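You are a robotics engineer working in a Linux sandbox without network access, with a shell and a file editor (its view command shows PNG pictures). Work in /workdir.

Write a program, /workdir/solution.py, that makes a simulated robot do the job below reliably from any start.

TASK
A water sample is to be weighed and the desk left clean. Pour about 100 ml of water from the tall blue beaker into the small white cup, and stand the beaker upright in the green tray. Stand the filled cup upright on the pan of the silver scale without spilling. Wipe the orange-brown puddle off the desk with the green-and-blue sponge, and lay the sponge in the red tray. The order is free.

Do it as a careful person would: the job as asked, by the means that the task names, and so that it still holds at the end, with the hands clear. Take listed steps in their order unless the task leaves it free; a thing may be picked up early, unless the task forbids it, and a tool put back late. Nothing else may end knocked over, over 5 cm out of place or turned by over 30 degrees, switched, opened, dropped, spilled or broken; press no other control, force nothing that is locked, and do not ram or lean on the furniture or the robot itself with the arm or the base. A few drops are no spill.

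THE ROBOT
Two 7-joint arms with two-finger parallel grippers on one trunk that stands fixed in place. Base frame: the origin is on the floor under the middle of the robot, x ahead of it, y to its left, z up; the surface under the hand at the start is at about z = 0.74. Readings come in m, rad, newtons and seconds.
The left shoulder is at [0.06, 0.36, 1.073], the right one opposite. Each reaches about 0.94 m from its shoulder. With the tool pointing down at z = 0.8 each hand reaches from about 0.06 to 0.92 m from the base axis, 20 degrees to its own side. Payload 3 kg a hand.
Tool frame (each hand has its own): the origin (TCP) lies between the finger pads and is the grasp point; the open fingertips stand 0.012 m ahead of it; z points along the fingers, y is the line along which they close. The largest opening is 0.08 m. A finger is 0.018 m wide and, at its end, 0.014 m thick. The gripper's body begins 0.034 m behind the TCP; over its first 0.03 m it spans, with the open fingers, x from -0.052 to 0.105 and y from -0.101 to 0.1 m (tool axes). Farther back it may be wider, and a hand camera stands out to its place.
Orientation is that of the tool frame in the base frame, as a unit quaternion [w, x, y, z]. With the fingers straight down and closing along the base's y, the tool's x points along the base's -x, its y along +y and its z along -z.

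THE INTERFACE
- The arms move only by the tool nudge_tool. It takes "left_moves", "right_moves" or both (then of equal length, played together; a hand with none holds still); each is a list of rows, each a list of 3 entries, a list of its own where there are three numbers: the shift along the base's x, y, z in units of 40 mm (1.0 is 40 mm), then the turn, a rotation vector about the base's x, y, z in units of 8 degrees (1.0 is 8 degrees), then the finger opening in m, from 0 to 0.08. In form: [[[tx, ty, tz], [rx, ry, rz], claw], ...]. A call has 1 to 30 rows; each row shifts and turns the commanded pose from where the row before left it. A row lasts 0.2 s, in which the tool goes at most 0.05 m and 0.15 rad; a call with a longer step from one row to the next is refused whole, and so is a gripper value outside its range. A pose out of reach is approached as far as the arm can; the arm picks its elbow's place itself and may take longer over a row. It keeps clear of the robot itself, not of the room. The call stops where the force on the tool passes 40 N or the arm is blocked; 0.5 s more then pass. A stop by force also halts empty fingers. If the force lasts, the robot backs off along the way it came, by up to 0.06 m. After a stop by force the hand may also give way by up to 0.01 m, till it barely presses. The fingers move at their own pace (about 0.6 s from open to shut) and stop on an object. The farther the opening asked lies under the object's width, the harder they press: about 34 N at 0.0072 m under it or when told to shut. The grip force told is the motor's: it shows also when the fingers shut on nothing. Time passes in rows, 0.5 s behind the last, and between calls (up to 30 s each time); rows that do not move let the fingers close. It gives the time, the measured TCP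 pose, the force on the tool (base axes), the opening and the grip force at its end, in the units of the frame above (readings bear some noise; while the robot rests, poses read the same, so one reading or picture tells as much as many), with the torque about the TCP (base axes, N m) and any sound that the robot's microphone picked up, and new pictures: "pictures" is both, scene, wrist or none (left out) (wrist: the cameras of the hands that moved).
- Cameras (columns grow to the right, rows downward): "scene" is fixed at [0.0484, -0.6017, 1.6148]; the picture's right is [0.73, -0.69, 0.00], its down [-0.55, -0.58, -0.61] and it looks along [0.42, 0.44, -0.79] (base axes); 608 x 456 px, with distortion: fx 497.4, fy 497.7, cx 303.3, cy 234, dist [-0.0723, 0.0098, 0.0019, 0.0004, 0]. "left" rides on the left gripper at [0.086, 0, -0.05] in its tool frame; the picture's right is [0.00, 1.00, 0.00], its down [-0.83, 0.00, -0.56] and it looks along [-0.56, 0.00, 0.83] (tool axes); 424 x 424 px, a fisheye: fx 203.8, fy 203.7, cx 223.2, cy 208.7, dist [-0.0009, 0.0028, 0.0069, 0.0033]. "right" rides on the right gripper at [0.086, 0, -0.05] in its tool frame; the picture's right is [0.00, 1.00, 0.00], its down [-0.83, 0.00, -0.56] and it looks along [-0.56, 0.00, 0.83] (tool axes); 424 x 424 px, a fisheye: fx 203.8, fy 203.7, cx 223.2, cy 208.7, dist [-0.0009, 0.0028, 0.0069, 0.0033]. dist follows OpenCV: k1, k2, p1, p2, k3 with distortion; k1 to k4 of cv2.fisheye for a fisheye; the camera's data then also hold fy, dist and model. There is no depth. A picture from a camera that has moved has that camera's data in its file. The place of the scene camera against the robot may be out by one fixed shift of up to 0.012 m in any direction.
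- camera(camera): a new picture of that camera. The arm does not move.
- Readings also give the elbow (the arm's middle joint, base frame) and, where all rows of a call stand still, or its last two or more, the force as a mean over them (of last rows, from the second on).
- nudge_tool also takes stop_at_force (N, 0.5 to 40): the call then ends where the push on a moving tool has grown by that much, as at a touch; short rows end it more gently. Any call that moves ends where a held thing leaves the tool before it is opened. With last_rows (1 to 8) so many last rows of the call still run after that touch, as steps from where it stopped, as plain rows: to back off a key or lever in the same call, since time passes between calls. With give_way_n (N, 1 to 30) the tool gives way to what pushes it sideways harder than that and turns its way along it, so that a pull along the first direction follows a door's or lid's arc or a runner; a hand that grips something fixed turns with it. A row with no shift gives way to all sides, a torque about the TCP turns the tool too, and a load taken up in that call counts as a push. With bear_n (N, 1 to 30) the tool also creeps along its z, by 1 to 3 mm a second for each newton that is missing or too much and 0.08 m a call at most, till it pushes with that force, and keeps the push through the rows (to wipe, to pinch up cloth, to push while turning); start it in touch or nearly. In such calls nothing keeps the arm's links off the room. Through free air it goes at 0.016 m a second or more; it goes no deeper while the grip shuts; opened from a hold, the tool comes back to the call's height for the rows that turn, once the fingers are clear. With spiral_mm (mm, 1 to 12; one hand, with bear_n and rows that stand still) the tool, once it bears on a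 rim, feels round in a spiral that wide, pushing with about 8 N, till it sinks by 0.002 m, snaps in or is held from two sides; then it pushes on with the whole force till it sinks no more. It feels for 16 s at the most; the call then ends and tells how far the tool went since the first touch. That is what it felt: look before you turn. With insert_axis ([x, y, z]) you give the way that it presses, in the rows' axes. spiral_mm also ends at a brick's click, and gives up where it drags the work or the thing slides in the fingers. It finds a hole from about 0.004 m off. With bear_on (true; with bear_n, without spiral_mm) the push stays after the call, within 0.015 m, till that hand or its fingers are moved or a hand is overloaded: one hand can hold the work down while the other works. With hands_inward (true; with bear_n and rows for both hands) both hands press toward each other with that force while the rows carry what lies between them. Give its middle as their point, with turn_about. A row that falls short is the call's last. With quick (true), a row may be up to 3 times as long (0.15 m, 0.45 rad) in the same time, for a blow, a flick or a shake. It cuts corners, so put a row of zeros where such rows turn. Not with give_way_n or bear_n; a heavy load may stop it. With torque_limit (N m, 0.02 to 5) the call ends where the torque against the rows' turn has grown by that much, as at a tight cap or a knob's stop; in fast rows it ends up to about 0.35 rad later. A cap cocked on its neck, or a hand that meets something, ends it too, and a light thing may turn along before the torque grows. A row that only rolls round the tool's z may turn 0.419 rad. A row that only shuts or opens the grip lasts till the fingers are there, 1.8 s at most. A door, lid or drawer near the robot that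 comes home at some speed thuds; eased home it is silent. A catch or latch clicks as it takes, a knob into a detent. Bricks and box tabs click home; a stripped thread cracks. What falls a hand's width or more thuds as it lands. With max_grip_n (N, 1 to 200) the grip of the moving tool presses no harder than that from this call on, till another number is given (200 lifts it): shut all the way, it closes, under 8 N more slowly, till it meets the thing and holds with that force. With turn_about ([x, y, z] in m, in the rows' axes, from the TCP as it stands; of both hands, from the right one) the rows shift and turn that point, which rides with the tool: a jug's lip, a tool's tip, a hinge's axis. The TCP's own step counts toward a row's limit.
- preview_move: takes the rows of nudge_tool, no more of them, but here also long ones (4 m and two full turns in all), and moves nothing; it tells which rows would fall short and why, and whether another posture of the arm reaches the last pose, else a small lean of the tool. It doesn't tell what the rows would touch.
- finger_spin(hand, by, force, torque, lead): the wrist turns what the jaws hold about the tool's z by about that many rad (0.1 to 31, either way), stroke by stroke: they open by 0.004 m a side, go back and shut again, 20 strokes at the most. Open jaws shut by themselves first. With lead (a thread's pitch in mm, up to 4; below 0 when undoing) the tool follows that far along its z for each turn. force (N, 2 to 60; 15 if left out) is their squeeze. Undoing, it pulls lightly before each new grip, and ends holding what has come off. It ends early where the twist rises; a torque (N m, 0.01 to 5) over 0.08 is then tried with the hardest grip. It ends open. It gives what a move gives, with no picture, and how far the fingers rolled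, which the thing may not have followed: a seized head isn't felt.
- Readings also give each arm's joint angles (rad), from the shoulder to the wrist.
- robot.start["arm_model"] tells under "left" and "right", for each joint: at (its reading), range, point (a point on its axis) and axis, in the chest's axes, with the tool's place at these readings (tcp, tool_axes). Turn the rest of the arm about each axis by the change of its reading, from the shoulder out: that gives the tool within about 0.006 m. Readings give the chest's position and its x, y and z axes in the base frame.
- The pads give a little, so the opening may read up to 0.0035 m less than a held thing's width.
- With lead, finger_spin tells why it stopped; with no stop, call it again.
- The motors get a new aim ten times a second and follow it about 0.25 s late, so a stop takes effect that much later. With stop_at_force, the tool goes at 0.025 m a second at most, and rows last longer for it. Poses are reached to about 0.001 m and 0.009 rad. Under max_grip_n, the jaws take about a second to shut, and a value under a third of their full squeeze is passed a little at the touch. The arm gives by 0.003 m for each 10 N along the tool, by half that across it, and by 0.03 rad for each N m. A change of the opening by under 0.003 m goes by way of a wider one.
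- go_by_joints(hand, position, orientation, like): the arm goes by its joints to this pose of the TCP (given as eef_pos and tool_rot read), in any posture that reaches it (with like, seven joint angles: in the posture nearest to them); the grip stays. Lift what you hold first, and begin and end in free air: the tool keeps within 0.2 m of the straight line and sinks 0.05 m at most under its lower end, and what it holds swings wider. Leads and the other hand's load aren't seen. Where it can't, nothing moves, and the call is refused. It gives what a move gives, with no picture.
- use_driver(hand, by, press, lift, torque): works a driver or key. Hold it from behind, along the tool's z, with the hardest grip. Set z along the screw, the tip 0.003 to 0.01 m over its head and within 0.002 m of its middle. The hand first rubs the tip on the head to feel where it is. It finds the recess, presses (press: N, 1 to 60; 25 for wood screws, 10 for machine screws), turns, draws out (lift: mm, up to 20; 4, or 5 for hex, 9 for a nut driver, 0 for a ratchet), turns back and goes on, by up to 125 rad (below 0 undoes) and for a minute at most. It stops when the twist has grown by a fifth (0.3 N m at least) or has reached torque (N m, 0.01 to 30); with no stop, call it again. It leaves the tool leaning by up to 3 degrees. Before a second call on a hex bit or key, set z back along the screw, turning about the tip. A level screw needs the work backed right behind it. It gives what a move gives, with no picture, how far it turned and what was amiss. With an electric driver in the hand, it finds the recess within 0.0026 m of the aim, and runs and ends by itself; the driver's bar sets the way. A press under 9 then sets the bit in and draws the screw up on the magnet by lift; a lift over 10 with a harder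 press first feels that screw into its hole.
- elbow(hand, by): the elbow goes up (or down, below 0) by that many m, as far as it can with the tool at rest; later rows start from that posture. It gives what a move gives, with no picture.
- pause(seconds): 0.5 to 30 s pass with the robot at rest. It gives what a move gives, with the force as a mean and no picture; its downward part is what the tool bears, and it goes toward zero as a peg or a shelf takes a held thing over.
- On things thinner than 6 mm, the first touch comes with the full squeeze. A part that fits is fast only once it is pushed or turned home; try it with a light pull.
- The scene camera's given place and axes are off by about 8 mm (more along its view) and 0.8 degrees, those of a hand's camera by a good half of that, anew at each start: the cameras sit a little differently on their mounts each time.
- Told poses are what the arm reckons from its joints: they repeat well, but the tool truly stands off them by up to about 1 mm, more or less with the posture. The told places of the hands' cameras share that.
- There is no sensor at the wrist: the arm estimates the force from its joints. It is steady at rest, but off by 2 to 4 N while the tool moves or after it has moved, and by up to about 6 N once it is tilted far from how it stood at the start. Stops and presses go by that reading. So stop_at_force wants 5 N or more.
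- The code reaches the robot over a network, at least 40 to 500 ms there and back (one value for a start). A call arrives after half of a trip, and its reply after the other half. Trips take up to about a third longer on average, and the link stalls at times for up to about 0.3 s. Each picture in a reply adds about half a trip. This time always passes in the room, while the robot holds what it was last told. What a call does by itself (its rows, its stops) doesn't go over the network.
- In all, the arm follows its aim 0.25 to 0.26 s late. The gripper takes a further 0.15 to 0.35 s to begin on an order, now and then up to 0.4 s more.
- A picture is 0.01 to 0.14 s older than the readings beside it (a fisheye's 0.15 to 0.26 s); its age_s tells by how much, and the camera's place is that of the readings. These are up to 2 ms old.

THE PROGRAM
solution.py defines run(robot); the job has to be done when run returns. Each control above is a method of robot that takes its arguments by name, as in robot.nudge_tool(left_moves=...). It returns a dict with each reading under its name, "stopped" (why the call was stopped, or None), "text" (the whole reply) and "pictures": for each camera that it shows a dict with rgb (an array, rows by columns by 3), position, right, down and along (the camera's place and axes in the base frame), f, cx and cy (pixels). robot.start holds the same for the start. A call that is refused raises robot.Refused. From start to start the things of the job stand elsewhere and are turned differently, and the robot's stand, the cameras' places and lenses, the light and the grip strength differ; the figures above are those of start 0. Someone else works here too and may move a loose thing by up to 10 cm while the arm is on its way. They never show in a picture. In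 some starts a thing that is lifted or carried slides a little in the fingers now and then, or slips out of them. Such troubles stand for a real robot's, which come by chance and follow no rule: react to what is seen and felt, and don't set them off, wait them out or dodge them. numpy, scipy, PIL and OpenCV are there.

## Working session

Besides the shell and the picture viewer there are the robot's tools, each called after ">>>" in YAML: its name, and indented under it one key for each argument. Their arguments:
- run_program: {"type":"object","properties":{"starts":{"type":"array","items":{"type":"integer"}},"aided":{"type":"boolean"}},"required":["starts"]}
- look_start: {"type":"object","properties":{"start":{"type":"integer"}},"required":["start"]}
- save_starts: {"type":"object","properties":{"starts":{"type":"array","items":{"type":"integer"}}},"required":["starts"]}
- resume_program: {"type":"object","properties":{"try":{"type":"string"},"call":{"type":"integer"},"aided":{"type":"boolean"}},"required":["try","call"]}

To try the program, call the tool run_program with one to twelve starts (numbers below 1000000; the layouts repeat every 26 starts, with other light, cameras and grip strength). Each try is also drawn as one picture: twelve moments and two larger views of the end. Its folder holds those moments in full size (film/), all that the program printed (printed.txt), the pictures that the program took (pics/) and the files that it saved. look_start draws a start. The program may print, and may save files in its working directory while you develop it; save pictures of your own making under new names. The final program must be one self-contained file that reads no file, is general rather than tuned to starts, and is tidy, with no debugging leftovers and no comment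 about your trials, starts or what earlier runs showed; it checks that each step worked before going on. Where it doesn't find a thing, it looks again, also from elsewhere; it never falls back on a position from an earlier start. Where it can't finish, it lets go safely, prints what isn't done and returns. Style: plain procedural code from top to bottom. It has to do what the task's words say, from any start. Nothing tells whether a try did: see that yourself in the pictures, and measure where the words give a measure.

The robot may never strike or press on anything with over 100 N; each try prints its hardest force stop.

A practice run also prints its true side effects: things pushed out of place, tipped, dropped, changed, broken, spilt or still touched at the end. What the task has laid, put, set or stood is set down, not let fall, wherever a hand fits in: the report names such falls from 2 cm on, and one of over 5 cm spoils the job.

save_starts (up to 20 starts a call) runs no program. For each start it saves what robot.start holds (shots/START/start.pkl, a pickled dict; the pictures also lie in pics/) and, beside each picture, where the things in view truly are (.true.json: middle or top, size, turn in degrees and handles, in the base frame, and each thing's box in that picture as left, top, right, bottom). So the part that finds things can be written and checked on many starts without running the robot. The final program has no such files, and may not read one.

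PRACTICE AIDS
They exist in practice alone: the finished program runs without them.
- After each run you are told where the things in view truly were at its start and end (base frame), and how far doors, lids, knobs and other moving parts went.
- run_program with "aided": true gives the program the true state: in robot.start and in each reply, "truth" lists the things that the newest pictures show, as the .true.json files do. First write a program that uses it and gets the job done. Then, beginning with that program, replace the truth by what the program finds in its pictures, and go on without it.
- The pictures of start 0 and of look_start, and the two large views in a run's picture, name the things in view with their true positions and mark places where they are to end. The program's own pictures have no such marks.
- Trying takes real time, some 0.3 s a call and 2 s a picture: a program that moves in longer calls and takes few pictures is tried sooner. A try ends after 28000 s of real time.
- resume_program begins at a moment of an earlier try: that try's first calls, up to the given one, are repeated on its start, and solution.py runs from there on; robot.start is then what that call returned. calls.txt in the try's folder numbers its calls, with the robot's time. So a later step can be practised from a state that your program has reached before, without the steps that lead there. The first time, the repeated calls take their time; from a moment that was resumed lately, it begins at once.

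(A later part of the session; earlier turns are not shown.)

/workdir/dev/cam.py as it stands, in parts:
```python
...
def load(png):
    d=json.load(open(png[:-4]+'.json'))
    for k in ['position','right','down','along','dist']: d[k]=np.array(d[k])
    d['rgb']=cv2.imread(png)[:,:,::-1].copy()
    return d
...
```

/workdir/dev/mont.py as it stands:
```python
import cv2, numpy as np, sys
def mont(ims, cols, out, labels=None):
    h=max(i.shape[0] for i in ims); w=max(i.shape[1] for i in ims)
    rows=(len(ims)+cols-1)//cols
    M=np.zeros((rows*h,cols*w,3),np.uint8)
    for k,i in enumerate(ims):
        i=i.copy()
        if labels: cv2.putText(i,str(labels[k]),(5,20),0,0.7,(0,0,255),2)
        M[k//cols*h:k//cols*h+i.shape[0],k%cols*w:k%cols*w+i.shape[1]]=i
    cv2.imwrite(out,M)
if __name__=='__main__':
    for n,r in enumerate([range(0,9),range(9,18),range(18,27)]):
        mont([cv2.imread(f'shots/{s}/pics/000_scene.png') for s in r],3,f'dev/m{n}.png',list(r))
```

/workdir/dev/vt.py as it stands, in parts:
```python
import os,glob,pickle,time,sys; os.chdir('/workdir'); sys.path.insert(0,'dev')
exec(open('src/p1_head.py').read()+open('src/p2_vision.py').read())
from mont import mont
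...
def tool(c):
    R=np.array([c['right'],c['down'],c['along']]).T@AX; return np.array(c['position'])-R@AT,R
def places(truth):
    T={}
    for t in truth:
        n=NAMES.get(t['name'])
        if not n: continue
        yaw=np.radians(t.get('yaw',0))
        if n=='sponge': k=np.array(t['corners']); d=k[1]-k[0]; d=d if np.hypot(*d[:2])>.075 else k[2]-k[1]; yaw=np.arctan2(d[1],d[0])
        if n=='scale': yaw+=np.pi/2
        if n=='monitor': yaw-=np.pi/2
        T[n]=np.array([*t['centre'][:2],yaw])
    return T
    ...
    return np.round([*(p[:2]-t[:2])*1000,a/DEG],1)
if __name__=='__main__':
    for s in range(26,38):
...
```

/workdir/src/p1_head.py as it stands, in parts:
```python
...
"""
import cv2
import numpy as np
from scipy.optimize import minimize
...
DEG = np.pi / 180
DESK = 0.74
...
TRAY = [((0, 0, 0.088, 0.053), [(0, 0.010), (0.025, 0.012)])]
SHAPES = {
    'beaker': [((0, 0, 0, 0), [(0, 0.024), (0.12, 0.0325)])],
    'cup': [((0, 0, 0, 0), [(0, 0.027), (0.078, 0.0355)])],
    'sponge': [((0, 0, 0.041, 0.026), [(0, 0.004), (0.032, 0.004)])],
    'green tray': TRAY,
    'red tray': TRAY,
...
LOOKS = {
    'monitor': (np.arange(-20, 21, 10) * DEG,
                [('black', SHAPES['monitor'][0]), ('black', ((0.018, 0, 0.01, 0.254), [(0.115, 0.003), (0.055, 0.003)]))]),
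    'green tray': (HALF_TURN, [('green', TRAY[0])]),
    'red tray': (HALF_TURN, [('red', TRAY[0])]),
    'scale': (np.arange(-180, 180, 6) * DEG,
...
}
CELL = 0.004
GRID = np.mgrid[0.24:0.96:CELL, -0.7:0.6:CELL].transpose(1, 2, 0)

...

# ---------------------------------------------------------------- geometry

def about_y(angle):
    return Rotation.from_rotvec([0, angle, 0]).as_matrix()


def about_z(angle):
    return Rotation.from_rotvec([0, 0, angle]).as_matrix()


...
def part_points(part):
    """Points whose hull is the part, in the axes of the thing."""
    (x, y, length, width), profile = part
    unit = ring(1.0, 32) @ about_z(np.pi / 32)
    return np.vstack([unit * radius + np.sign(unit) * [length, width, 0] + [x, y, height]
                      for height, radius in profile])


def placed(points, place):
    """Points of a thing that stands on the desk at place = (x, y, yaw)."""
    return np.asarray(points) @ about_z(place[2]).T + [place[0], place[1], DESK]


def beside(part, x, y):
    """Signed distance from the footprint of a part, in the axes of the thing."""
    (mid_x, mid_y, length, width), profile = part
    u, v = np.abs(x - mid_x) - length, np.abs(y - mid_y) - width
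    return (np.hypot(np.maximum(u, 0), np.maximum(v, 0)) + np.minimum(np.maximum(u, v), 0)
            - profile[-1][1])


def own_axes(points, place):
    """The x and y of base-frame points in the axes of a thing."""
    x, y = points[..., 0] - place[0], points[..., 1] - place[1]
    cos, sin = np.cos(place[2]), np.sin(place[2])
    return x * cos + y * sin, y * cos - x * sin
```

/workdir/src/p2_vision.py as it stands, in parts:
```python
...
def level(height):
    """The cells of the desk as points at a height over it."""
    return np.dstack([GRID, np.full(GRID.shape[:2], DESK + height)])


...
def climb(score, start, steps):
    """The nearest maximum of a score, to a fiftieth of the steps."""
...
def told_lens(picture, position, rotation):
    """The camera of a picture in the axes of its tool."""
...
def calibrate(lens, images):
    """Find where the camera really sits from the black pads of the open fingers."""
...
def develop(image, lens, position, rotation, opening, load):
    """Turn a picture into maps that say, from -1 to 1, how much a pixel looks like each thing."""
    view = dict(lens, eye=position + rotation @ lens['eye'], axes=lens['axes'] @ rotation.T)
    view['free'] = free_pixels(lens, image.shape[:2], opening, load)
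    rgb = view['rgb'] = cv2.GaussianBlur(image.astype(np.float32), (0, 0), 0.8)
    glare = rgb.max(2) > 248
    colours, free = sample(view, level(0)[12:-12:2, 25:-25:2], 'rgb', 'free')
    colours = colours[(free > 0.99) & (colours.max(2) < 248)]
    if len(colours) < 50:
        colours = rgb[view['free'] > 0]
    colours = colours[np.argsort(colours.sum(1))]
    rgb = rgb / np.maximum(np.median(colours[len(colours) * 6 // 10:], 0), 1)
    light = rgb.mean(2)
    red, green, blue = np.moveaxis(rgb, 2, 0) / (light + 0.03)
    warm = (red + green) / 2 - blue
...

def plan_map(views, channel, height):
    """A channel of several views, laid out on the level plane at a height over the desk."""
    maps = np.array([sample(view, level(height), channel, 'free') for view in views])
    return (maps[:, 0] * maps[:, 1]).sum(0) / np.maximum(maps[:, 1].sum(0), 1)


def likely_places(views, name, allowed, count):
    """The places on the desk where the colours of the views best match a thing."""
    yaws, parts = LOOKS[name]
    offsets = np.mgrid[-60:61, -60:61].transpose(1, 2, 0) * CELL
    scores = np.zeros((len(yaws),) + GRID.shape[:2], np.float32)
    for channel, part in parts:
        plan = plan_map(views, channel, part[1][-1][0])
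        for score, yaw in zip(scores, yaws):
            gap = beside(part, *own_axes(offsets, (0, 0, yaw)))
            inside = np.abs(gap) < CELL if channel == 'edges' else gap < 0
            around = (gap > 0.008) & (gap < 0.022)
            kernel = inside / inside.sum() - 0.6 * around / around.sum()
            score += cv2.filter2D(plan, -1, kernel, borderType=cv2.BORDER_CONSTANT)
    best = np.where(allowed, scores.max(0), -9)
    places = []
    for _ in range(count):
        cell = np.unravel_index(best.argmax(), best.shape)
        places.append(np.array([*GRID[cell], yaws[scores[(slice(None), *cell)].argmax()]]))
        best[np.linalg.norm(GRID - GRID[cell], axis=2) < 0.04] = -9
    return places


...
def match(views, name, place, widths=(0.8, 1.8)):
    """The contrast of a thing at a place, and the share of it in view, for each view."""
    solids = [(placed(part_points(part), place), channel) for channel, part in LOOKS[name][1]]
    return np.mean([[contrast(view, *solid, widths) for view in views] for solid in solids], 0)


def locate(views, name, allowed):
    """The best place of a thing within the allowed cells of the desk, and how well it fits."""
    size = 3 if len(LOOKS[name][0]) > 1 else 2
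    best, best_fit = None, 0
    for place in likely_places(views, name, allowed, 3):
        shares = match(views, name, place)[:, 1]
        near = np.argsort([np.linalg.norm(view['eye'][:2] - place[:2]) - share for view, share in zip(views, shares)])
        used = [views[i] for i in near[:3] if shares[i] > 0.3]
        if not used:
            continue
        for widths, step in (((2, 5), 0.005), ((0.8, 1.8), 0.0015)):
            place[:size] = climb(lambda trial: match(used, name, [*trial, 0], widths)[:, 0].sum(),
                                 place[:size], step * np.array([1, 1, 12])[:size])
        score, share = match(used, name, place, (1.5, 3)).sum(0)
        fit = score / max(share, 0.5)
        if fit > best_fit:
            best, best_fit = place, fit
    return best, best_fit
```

View /workdir/dev/v.png

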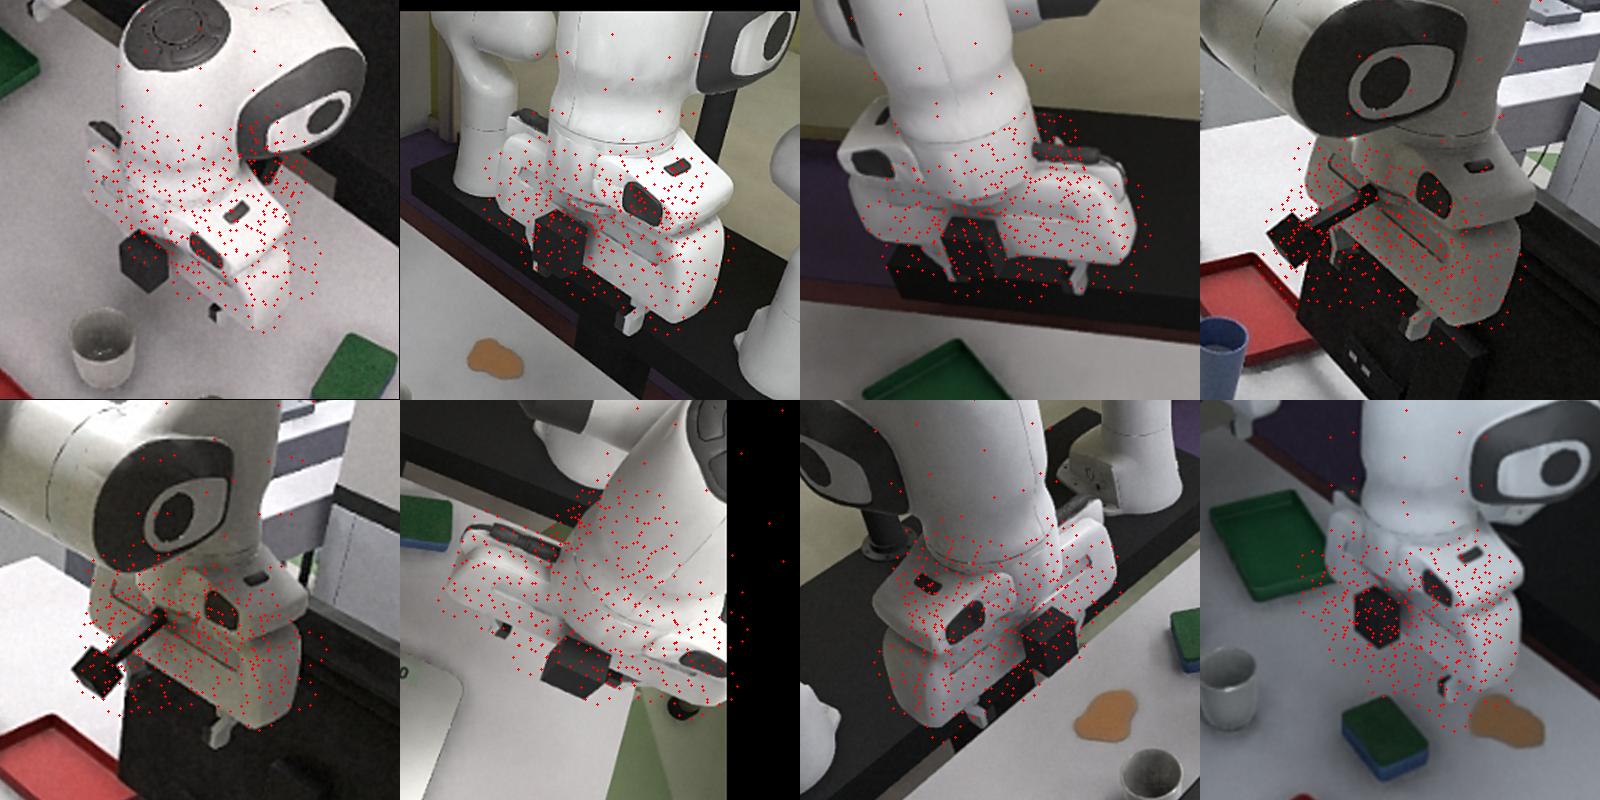

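```bash
cd /workdir/src; python - <<'E'
s=open('p1_head.py').read()
s=s.replace("import cv2\n","from types import SimpleNamespace\n\nimport cv2\n")
s=s.replace("""    \"\"\"Points of a thing that stands on the desk at place = (x, y, yaw).\"\"\"
    return np.asarray(points) @ about_z(place[2]).T + [place[0], place[1], DESK]
""","""    \"\"\"Points of a thing that stands at place = (x, y, yaw, height of its foot).\"\"\"
    return np.asarray(points) @ about_z(place[2]).T + [place[0], place[1], place[3]]
""")
s=s.replace("""def about_y(angle):
    return Rotation.from_rotvec([0, angle, 0]).as_matrix()


""","")
s=s.replace("""

# ---------------------------------------------------------------- geometry
""","""
# In tool axes: balls (x, y, z, radius) that cover the gripper, its camera and the wrist.
BODY = np.array([(x, y, z, 0.012) for z in (-0.046, -0.092) for x in (-0.022, 0.022)
                 for y in np.linspace(-0.09, 0.09, 7)]
                + [(x, 0, -0.052, 0.018) for x in (-0.034, 0.05)] + [(0.086, 0, -0.055, 0.024)]
                + [(0.045, y, -0.125, 0.03) for y in (-0.045, 0.045)]
                + [(0, 0, z, 0.055) for z in (-0.13, -0.17, -0.21, -0.25)])
WRIST_BACK, WRIST_ASIDE = 0.207, 0.088

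# A tool pose is (x, y, z, yaw, lean). At yaw 0 the camera is on the robot's side;
# a positive lean lowers the camera's side.
DOWN = np.diag([-1.0, 1.0, -1.0])
UP = np.array([0, 0, 1.0, 0, 0])
OPEN = 0.08
TRAVEL_HEIGHT = DESK + 0.16
HELD_WIDTH = {'beaker': (0.055, 0.068), 'cup': (0.058, 0.074), 'sponge': (0.006, 0.062)}
CARRY_LIFT = {'beaker': 0.038, 'cup': 0.034, 'sponge': 0.045}
GRASP_LEANS = {'beaker': [-35], 'cup': [0, -15, 15, -30], 'sponge': [0, 10, -12, 18, -24]}
GOALS = {'beaker': 'green tray', 'cup': 'scale', 'sponge': 'red tray'}
FLOORS = {'green tray': 0.004, 'red tray': 0.004, 'scale': 0.018}
PAN_AHEAD = 0.018

SAMPLE_ML = 100


class Trouble(Exception):
    \"\"\"A step did not go as planned.\"\"\"


# ---------------------------------------------------------------- geometry
""")
s+='''def height_of(name):
    return SHAPES[name][0][1][-1][0]


def support_at(places, point):
    """The tray or scale under a point, if any."""
    for name in FLOORS:
        if name in places and beside(SHAPES[name][0], *own_axes(np.asarray(point), places[name])) < 0:
            return name
    return None


def floor_at(places, point):
    return DESK + FLOORS.get(support_at(places, point), 0)


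def rotation_of(poses):
    """The tool's axes at one pose or at many."""
    return Rotation.from_euler('ZY', np.asarray(poses)[..., 3:] * [1, -1]).as_matrix() @ DOWN


def between(keys, step, turn):
    """Evenly spaced poses from the first key pose (left out) through the others."""
    poses = []
    for start, end in zip(keys, keys[1:]):
        change = end - start
        count = int(np.ceil(max(np.linalg.norm(change[:3]) / step, np.linalg.norm(change[3:]) / turn, 1e-6)))
        poses += [start + change * (i + 1) / count for i in range(count)]
    return np.array(poses)


'''
open('p1_head.py','w').write(s)
s=open('p2_vision.py').read()
s=s.replace("def plan_map(views, channel, height):\n    \"\"\"A channel of several views, laid out on the level plane at a height over the desk.\"\"\"","def plan_map(views, channel, height):\n    \"\"\"A channel of several views, laid out on the level plane at a height.\"\"\"")
s=s.replace("as points at a height over it","as points at a height").replace("np.full(GRID.shape[:2], DESK + height)","np.full(GRID.shape[:2], height)").replace("level(0)","level(DESK)")
s=s.replace("def likely_places(views, name, allowed, count):","def likely_places(views, name, allowed, floor):").replace("plan_map(views, channel, part[1][-1][0])","plan_map(views, channel, floor + part[1][-1][0])")
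s=s.replace("for _ in range(count):\n        cell","for _ in range(3):\n        cell").replace(".argmax()]]))\n        best[",".argmax()], floor]))\n        best[")
a=s.index("def locate(")
s=s[:a]+'''def settle(views, name, place, places):
    """Shift a thing until its outline best matches the views; also tell how well it does."""
    shares = match(views, name, place)[:, 1]
    order = np.argsort([np.linalg.norm(view['eye'][:2] - place[:2]) - share for view, share in zip(views, shares)])
    views = [views[i] for i in order[:3] if shares[i] > 0.25]
    if not views:
        return place, 0
    place = place.copy()
    size = 3 if len(LOOKS[name][0]) > 1 else 2
    for widths, step in (((2, 5), 0.005), ((0.8, 1.8), 0.0015)):
        place[3] = floor_at(places, place) if name in GOALS else DESK
        place[:size] = climb(lambda trial: match(views, name, [*trial, *place[size:]], widths)[:, 0].sum(),
                             place[:size], step * np.array([1, 1, 12])[:size])
    score, share = match(views, name, place, (1.5, 3)).sum(0)
    return place, score / max(share, 0.45)


def locate(views, name, places, radius=None):
    """Where the views show a thing, within a radius of its last place or anywhere; else None."""
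    allowed = np.ones(GRID.shape[:2], bool)
    guesses, floor = [], DESK
    if name in places:
        guesses, floor = [places[name]], places[name][3]
        if radius:
            allowed = np.linalg.norm(GRID - places[name][:2], axis=2) < radius
    if name == 'sponge' and 'green tray' in places:
        allowed &= beside(TRAY[0], *own_axes(GRID, places['green tray'])) > 0.02
    if name == 'monitor':
        allowed &= GRID[..., 0] > 0.45
    guesses += likely_places(views, name, allowed, floor)
    place, fit = max((settle(views, name, guess, places) for guess in guesses), key=lambda found: found[1])
    return place if fit > GOOD_FIT[name] else None


def puddle_cells(views, around=None):
    """The cells of the desk under the puddle: its largest patch, or all patches around a point."""
    wet = cv2.morphologyEx(np.uint8(plan_map(views, 'orange', DESK) > 0.1), cv2.MORPH_OPEN, np.ones((2, 2)))
    if around is not None:
        return GRID[(wet > 0) & (np.linalg.norm(GRID - around, axis=2) < 0.12)]
    count, labels, stats, _ = cv2.connectedComponentsWithStats(wet)
    if count < 2 or stats[1:, 4].max() < 30:
        return np.zeros((0, 2))
    return GRID[labels == 1 + stats[1:, 4].argmax()]


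'''
open('p2_vision.py','w').write(s)
s=open('p1_head.py').read()
s=s.replace("CELL = 0.004\n","GOOD_FIT = {'monitor': 0.3, 'green tray': 0.5, 'red tray': 0.5, 'scale': 0.5,\n            'beaker': 0.55, 'cup': 0.5, 'sponge': 0.6}\nCELL = 0.004\n")
open('p1_head.py','w').write(s)
s=open('../dev/vt.py').read()
s=s.replace("T[n]=np.array([*t['centre'][:2],yaw])","T[n]=np.array([*t['centre'][:2],yaw,t['foot_top_z'][0] if 'foot_top_z' in t else t['top_z']-.032])")
s=s[:s.index("if __name__")]
open('../dev/vt.py','w').write(s)
E
cat > p3_motion.py <<'E'
# ---------------------------------------------------------------- planning

def clearance(job, hand, poses, target=None, below=()):
    """For each pose, the least gap between the hand with its load and the things on the desk.

    The target is left out; the things named in below may be touched by fingers and load.
    """
    axes = rotation_of(poses)
    half = (0.066 if hand.load else OPEN) / 2
    tips = [(0, side * (half + out), z, 0.01) for side in (1, -1) for out, z in ((0.006, 0.002), (0.02, -0.022))]
    balls = np.vstack([BODY, tips, *[np.c_[solid[::2], np.zeros(len(solid[::2]))] for solid in load_solids(hand)]])
    centres = poses[:, None, :3] + balls[:, :3] @ axes.transpose(0, 2, 1)
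    gaps = (centres[:, :len(BODY), 2] - BODY[:, 3]).min(1) - DESK
    for name, place in job.places.items():
        if name in (target, hand.load):
            continue
        count = len(BODY) if name in below else len(balls)
        x, y = own_axes(centres[:, :count], place)
        z = centres[:, :count, 2] - place[3]
        for part in SHAPES[name]:
            aside = beside(part, x, y)
            over = np.maximum(part[1][0][0] - z, z - part[1][-1][0])
            gap = np.hypot(np.maximum(aside, 0), np.maximum(over, 0)) + np.minimum(np.maximum(aside, over), 0)
            gaps = np.minimum(gaps, (gap - balls[:count, 3]).min(1) - 0.006 * (name == 'monitor'))
    return gaps


def twist_of(hand, poses):
    """How far the last joint is turned from the middle of its range, roughly."""
    heading = np.arctan2(poses[..., 1] - hand.shoulder[1], poses[..., 0] - hand.shoulder[0])
    return poses[..., 3] - heading + hand.sign * 45 * DEG


def strain(hand, poses):
    """For each pose, how hard it is for the arm: 0 with ease, infinite out of reach."""
    along = rotation_of(poses)[:, :, 2]
    flange = poses[:, :3] - WRIST_BACK * along
    home = hand.shoulder - flange
    home -= along * (home * along).sum(1)[:, None]
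    wrist = flange + WRIST_ASIDE * home / np.linalg.norm(home, axis=1)[:, None]
    reach = np.linalg.norm(wrist - hand.shoulder, axis=1)
    twist = np.abs(twist_of(hand, poses))
    excess = np.array([(reach - 0.64) / 0.035, (0.34 - reach) / 0.05, (twist - 115 * DEG) / (20 * DEG),
                       (0.3 - flange[:, 0]) / 0.05])
    return np.where(excess.max(0) < 2, (np.maximum(excess, 0) ** 2).sum(0), np.inf)


def cost_of(job, hand, poses, least_gap=0.004, **contact):
    """For each pose, its strain plus a price for being close to things; infinite if too close."""
    gaps = clearance(job, hand, poses, **contact)
    return strain(hand, poses) + np.where(gaps > least_gap, (np.maximum(0.035 - gaps, 0) / 0.012) ** 2, np.inf)


def yaws_at(hand, point):
    """Yaws at even steps over the range of the last joint."""
    return np.arange(-150, 151, 15) * DEG - twist_of(hand, np.array([*point[:2], 0, 0, 0]))


def option(job, hand, keys, extra=0, **contact):
    """A way to do something, as (cost, key poses); the hand travels to the first of them."""
    keys = np.array(keys)
    turning = 0.3 * abs(keys[0, 3] - hand.yaw)
    return cost_of(job, hand, keys, **contact).max() + extra + turning, keys


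def ranked(options):
    return sorted((item for item in options if np.isfinite(item[0])), key=lambda item: item[0])


def routes(job, hand, goal):
    """The best few ways to a pose, each as the key poses after the present one."""
    start = pose_of(job, hand)
    least_gap = min(0.004, clearance(job, hand, start[None])[0] - 0.002)
    ends = np.nan_to_num(cost_of(job, hand, np.array([start, goal]), least_gap), posinf=9)

    def priced(keys):
        poses = between([start, *keys], 0.02, 0.15)
        costs = cost_of(job, hand, poses, least_gap)
        return len(poses) + costs.sum() + 5 * max(costs.max() - ends.max(), 0), keys, costs.max()

    ways = [priced([goal])]
    if ways[0][2] > ends.max() + 0.5:
        dice = np.random.default_rng(0)
        for _ in range(160):
            spot = (start + goal) / 2 + dice.normal(0, 0.04 + 0.1 * dice.random(), 5) * [1, 1, 0, 0, 0]
            spot[2] = max(start[2], goal[2]) + dice.choice([0, 0, 0, 0.03, 0.11])
            shares = np.sort(np.clip(dice.uniform(-0.5, 1.5, 2), 0, 1))
            ways.append(priced([np.r_[spot[:3], start[3:] + share * (goal - start)[3:]] for share in shares] + [goal]))
    return [way[1] for way in ranked(ways)[:3]]


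# ---------------------------------------------------------------- moving

def frame_of(job, hand):
    """The measured position and axes of a tool."""
    w, x, y, z = job.reply[hand.side + '_tool_rot']
    return np.array(job.reply[hand.side + '_eef_pos']), Rotation.from_quat([x, y, z, w]).as_matrix()


def pose_of(job, hand):
    position, axes = frame_of(job, hand)
    yaw = np.arctan2(-axes[0, 1], axes[1, 1])
    yaw += 2 * np.pi * np.round((hand.yaw - yaw) / (2 * np.pi))
    return np.array([*position, yaw, np.arctan2(-axes[2, 0], -axes[2, 2])])


def rows_through(job, hand, poses):
    """The rows that lead from the measured pose through the poses."""
    position, axes = frame_of(job, hand)
    shifts = np.diff([position, *poses[:, :3]], axis=0) / 0.04
    frames = Rotation.from_matrix([axes, *rotation_of(poses)])
    turns = (frames[1:] * frames[:-1].inv()).as_rotvec() / (8 * DEG)
    return [[shift.tolist(), turn.tolist(), hand.opening] for shift, turn in zip(shifts, turns)]


def nudge(job, hand, rows, **settings):
    """Play rows; make sure that the load is still held, and tell why the call stopped, if it did."""
    job.reply = job.robot.nudge_tool(**{hand.side + '_moves': rows}, **settings)
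    hand.yaw += sum(row[1][2] for row in rows) * 8 * DEG * (not job.reply['stopped'])
    hand.yaw = pose_of(job, hand)[3]
    if hand.load and not holds(job, hand, hand.load):
        raise Trouble(f'the {hand.load} slipped out of the {hand.side} hand')
    return job.reply['stopped']


def holds(job, hand, name):
    least, most = HELD_WIDTH[name]
    return least < job.reply[hand.side + '_gripper_width'] < most and 'left the tool' not in str(job.reply['stopped'])


def stay(job, hand, count=1, **settings):
    return nudge(job, hand, [[[0, 0, 0], [0, 0, 0], hand.opening]] * count, **settings)


def play(job, hand, poses, tolerance=0.007, **settings):
    """Move through closely spaced poses, all the way."""
    for first in range(0, len(poses), 30):
        chunk = poses[first:first + 30]
        stopped = nudge(job, hand, rows_through(job, hand, chunk), **settings)
        miss = np.abs(pose_of(job, hand) - chunk[-1])
        if stopped or np.linalg.norm(miss[:3]) > tolerance or np.linalg.norm(miss[3:]) > 0.03:
            raise Trouble(f'the {hand.side} hand did not arrive: {stopped or "it fell short"}')


def move(job, hand, *keys, step=None, **settings):
    """Move in straight lines, more gently with a load."""
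    usual, turn = (0.018, 0.08) if hand.load in ('beaker', 'cup') else (0.036, 0.11)
    play(job, hand, between([pose_of(job, hand), *keys], step or usual, turn), **settings)


def reachable(job, hand, keys):
    rows = rows_through(job, hand, between([pose_of(job, hand), *keys], 9, 1.0))
    return 'would fall short' not in job.robot.preview_move(**{hand.side + '_moves': rows[:30]})['text']


def travel(job, hand, options, purpose):
    """Go to the first pose of the cheapest option that the arm can follow; return its poses."""
    for _, keys in ranked(options)[:12]:
        for way in routes(job, hand, keys[0]):
            if reachable(job, hand, [*way, *keys[1:]]):
                move(job, hand, *way)
                return keys
    raise Trouble(f'the {hand.side} hand has no clear way to {purpose}')


def set_fingers(job, hand, opening):
    hand.opening = opening
    stay(job, hand, 3)


def rise(job, hand):
    pose = pose_of(job, hand)
    if pose[2] < TRAVEL_HEIGHT:
        move(job, hand, pose + UP * (TRAVEL_HEIGHT + 0.01 - pose[2]), step=0.02)


def park(job, hand):
    """Take an empty hand up and out of the way."""
    rise(job, hand)
    travel(job, hand, [(0, np.array([[0.37, hand.sign * 0.48, DESK + 0.38, 0, 0]]))], 'its resting place')


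E
cat > p4_job.py <<'E'
# ---------------------------------------------------------------- looking

def load_solids(hand):
    """The hull of what a hand holds, in tool axes."""
    if not hand.load:
        return []
    return [(part_points(SHAPES[hand.load][0]) + hand.foot) @ rotation_of([0, 0, 0, 0, hand.upright])]


def snapshot(job, hand):
    stay(job, hand, pictures='wrist')
    return job.reply['pictures'][hand.side], *frame_of(job, hand)


def look(job, hand, mask_load=True):
    picture, position, axes = snapshot(job, hand)
    opening = job.reply[hand.side + '_gripper_width']
    return develop(picture['rgb'], hand.lens, position, axes, opening, load_solids(hand) if mask_load else [])


def survey(job):
    """Look over the whole desk with both hands, and note where everything is."""
    views = []
    for hand in (job.left, job.right):
        shots = []
        for x, y, z, lean in SURVEY[hand.side]:
            travel(job, hand, [(0, np.array([[x, y, DESK + z, 0, lean * DEG]]))], 'look over the desk')
            shots.append(snapshot(job, hand))
        park(job, hand)
        if hand.lens is None:
            hand.lens = calibrate(told_lens(*shots[0]), [picture['rgb'] for picture, _, _ in shots])
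        views += [develop(picture['rgb'], hand.lens, position, axes, OPEN, []) for picture, position, axes in shots]
    seen = set()
    for name in LOOKS:
        place = locate(views, name, job.places)
        if place is not None:
            job.places[name] = place
            seen.add(name)
    job.puddle = puddle_cells(views, job.spill)
    if job.spill is None and len(job.puddle):
        job.spill = job.puddle.mean(0)
    return seen


def observe(job, hand, target):
    """Take a picture, find the target in it and note other things that have moved; None if it is not seen."""
    views = [look(job, hand)]
    for name, known in job.places.items():
        if name not in (target, hand.load, 'monitor'):
            score, share = match(views, name, known, (3, 5))[0]
            if share > 0.6 and score < 0.3 * share:
                place = locate(views, name, job.places, 0.14)
                if place is not None and match(views, name, place)[0, 1] > 0.6:
                    job.places[name] = place
    place = locate(views, target, job.places, 0.14)
    if place is None:
        return None
    job.places[target] = place
    return views[0]


def viewpoints(job, hand, spot, distance, avoid=None):
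    """Options for aiming a hand's camera at a spot on the desk, if need be from a new side."""
    options = []
    for lean in [hand.upright] if hand.load else [-15 * DEG, 5 * DEG]:
        for yaw in yaws_at(hand, spot):
            axes = rotation_of([0, 0, 0, yaw, lean])
            position = [*spot[:2], DESK] - axes @ (hand.lens['eye'] + distance * hand.lens['axes'][2])
            position[2] = max(position[2], TRAVEL_HEIGHT - 0.04 * bool(hand.load))
            same = avoid is not None and abs(yaw - avoid) < 40 * DEG
            options.append(option(job, hand, [[*position, yaw, lean]], 3 * same))
    return options


def search(job, hand, name):
    """Look for a thing from other places until it is seen."""
    for distance in (0.3, 0.36):
        if not hand.load:
            rise(job, hand)
        travel(job, hand, viewpoints(job, hand, job.places[name], distance, hand.yaw), f'look for the {name}')
        if observe(job, hand, name):
            return
    raise Trouble(f'the {name} is not to be seen')


def arrive(job, hand, name, make_options, tolerance):
    """Travel to a thing, and follow it until a picture shows it where it was expected."""
    for _ in range(6):
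        expected = job.places[name]
        keys = travel(job, hand, make_options(), f'the {name}')
        view = observe(job, hand, name)
        if view is None:
            search(job, hand, name)
        elif np.linalg.norm((job.places[name] - expected)[:2]) < tolerance:
            return keys + [*(job.places[name] - expected)[:2], 0, 0, 0], view
    raise Trouble(f'the {name} does not stay in one place')


# ---------------------------------------------------------------- picking up and setting down

def grip_offset(name, lean):
    """From the grasp point to the foot of an upright thing, at yaw 0: as deep as the gripper's body allows."""
    if name == 'sponge':
        return np.array([0, 0, -0.022])
    radius = SHAPES[name][0][1][-1][1]
    ahead = 0.0035 * np.sin(lean)
    depth = min(0.023, (0.0314 - (radius - abs(ahead)) * abs(np.sin(lean))) / np.cos(lean))
    return np.array([ahead, 0, depth - height_of(name)])


def holding(hand, name, lean):
    """The hand as it would be with a thing in it."""
    return SimpleNamespace(**{**vars(hand), 'load': name, 'upright': lean, 'foot': grip_offset(name, lean)})


def standing_pose(hand, point, yaw):
    """The pose at which the load stands upright with its foot at a point."""
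    return np.array([*(point - about_z(yaw) @ hand.foot), yaw, hand.upright])


def goal_options(job, hand):
    """Options for setting the load down in its tray or on the scale's pan."""
    support = GOALS[hand.load]
    spots = {'scale': [(PAN_AHEAD, 0)],
             'green tray': [(x, 0) for x in (0, -0.04, 0.04)],
             'red tray': [(x, y) for x in (0, -0.03, 0.03) for y in (0, -0.014, 0.014)]}[support]
    options = []
    for x, y in spots:
        point = placed([x, y, FLOORS[support]], job.places[support])
        for yaw in yaws_at(hand, point):
            pose = standing_pose(hand, point, yaw)
            feet = pose[:3] + load_solids(hand)[0][:32] @ rotation_of(pose).T
            room = -beside(SHAPES[support][0], *own_axes(feet, job.places[support])).max()
            if room > 0.012:
                keys = [pose + UP * (CARRY_LIFT[hand.load] - FLOORS[support]), pose]
                options.append(option(job, hand, keys, 50 * max(0.04 - room, 0), below=[support]))
    return options


def grasp_options(job, hand, name):
    """Options for a grasp (look, hover, grasp) from which the thing can also be taken to its goal."""
    place = job.places[name]
    point = np.array([place[0], place[1], place[3]])
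    yaws = place[2] + np.arange(-3, 4) * np.pi if name == 'sponge' else yaws_at(hand, point)
    options = []
    for lean in np.array(GRASP_LEANS[name]) * DEG:
        loaded = holding(hand, name, lean)
        later = min([9] + [cost for cost, _ in goal_options(job, loaded)]) if GOALS[name] in job.places else 0
        for yaw in yaws:
            grasp = standing_pose(loaded, point, yaw)
            hover = grasp + UP * (0.028 + height_of(name) + loaded.foot[2])
            keys = [hover + UP * max(TRAVEL_HEIGHT - hover[2], 0), hover, grasp]
            options.append(option(job, hand, keys, later + 2 * abs(lean), target=name, below=list(FLOORS)))
    return options


def pick_up(job, hand, name):
    """Grasp a thing and lift it a little."""
    for _ in range(3):
        rise(job, hand)
        (_, hover, grasp), view = arrive(job, hand, name, lambda: grasp_options(job, hand, name), 0.012)
        expected = job.places[name]
        move(job, hand, hover)
        view = observe(job, hand, name)
        shift = np.array([*(job.places[name] - expected)[:2], 0, 0, 0])
        if view and np.linalg.norm(shift) < 0.008:
            break
    else:
        raise Trouble(f'the {name} could not be placed between the fingers')
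    move(job, hand, hover + shift - UP * 0.01)
    move(job, hand, grasp + shift, step=0.005, stop_at_force=9)
    set_fingers(job, hand, 0.0)
    if not holds(job, hand, name):
        raise Trouble(f'the fingers missed the {name}')
    hand.load, hand.upright, hand.foot = name, grasp[4], grip_offset(name, grasp[4])
    lift = max(DESK + CARRY_LIFT[name] - job.places[name][3], 0.015)
    move(job, hand, pose_of(job, hand) + UP * lift, step=0.008)


def set_down(job, hand, pose):
    """Lower the load to a pose, feel for the touch, let go and draw the hand up."""
    move(job, hand, pose + UP * max(pose_of(job, hand)[2] - pose[2], 0.012))
    for force in (5, 7, 9):
        rows = rows_through(job, hand, between([pose_of(job, hand), pose - UP * 0.012], 0.003, 0.05))
        nudge(job, hand, rows[:30], stop_at_force=force)
        if pose_of(job, hand)[2] < pose[2] + 0.003:
            break
    let_go(job, hand)
    rise(job, hand)


def let_go(job, hand):
    """Open the fingers, and note the load as standing below them."""
    if hand.load:
        pose = pose_of(job, hand)
        foot = pose[:3] + about_z(pose[3]) @ hand.foot
        job.places[hand.load] = np.array([foot[0], foot[1], pose[3], floor_at(job.places, foot)])
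    hand.load = None
    set_fingers(job, hand, OPEN)


def at_goal(job, name):
    """Whether a thing was last seen well inside its tray or on the pan."""
    if name not in job.places or GOALS[name] not in job.places:
        return False
    x, y = own_axes(job.places[name], job.places[GOALS[name]])
    if name == 'cup':
        return max(abs(x - PAN_AHEAD), abs(y)) < 0.04
    return abs(x) < 0.075 and abs(y) < 0.04


def put_away(job, hand):
    """Stand the load at its goal, and check that it is there."""
    name = hand.load
    keys, _ = arrive(job, hand, GOALS[name], lambda: goal_options(job, hand), 0.006)
    set_down(job, hand, keys[-1])
    if observe(job, hand, name) is None:
        search(job, hand, name)
    if not at_goal(job, name):
        raise Trouble(f'the {name} is not well placed on the {GOALS[name]}')


E
```

```text
(no output)
```

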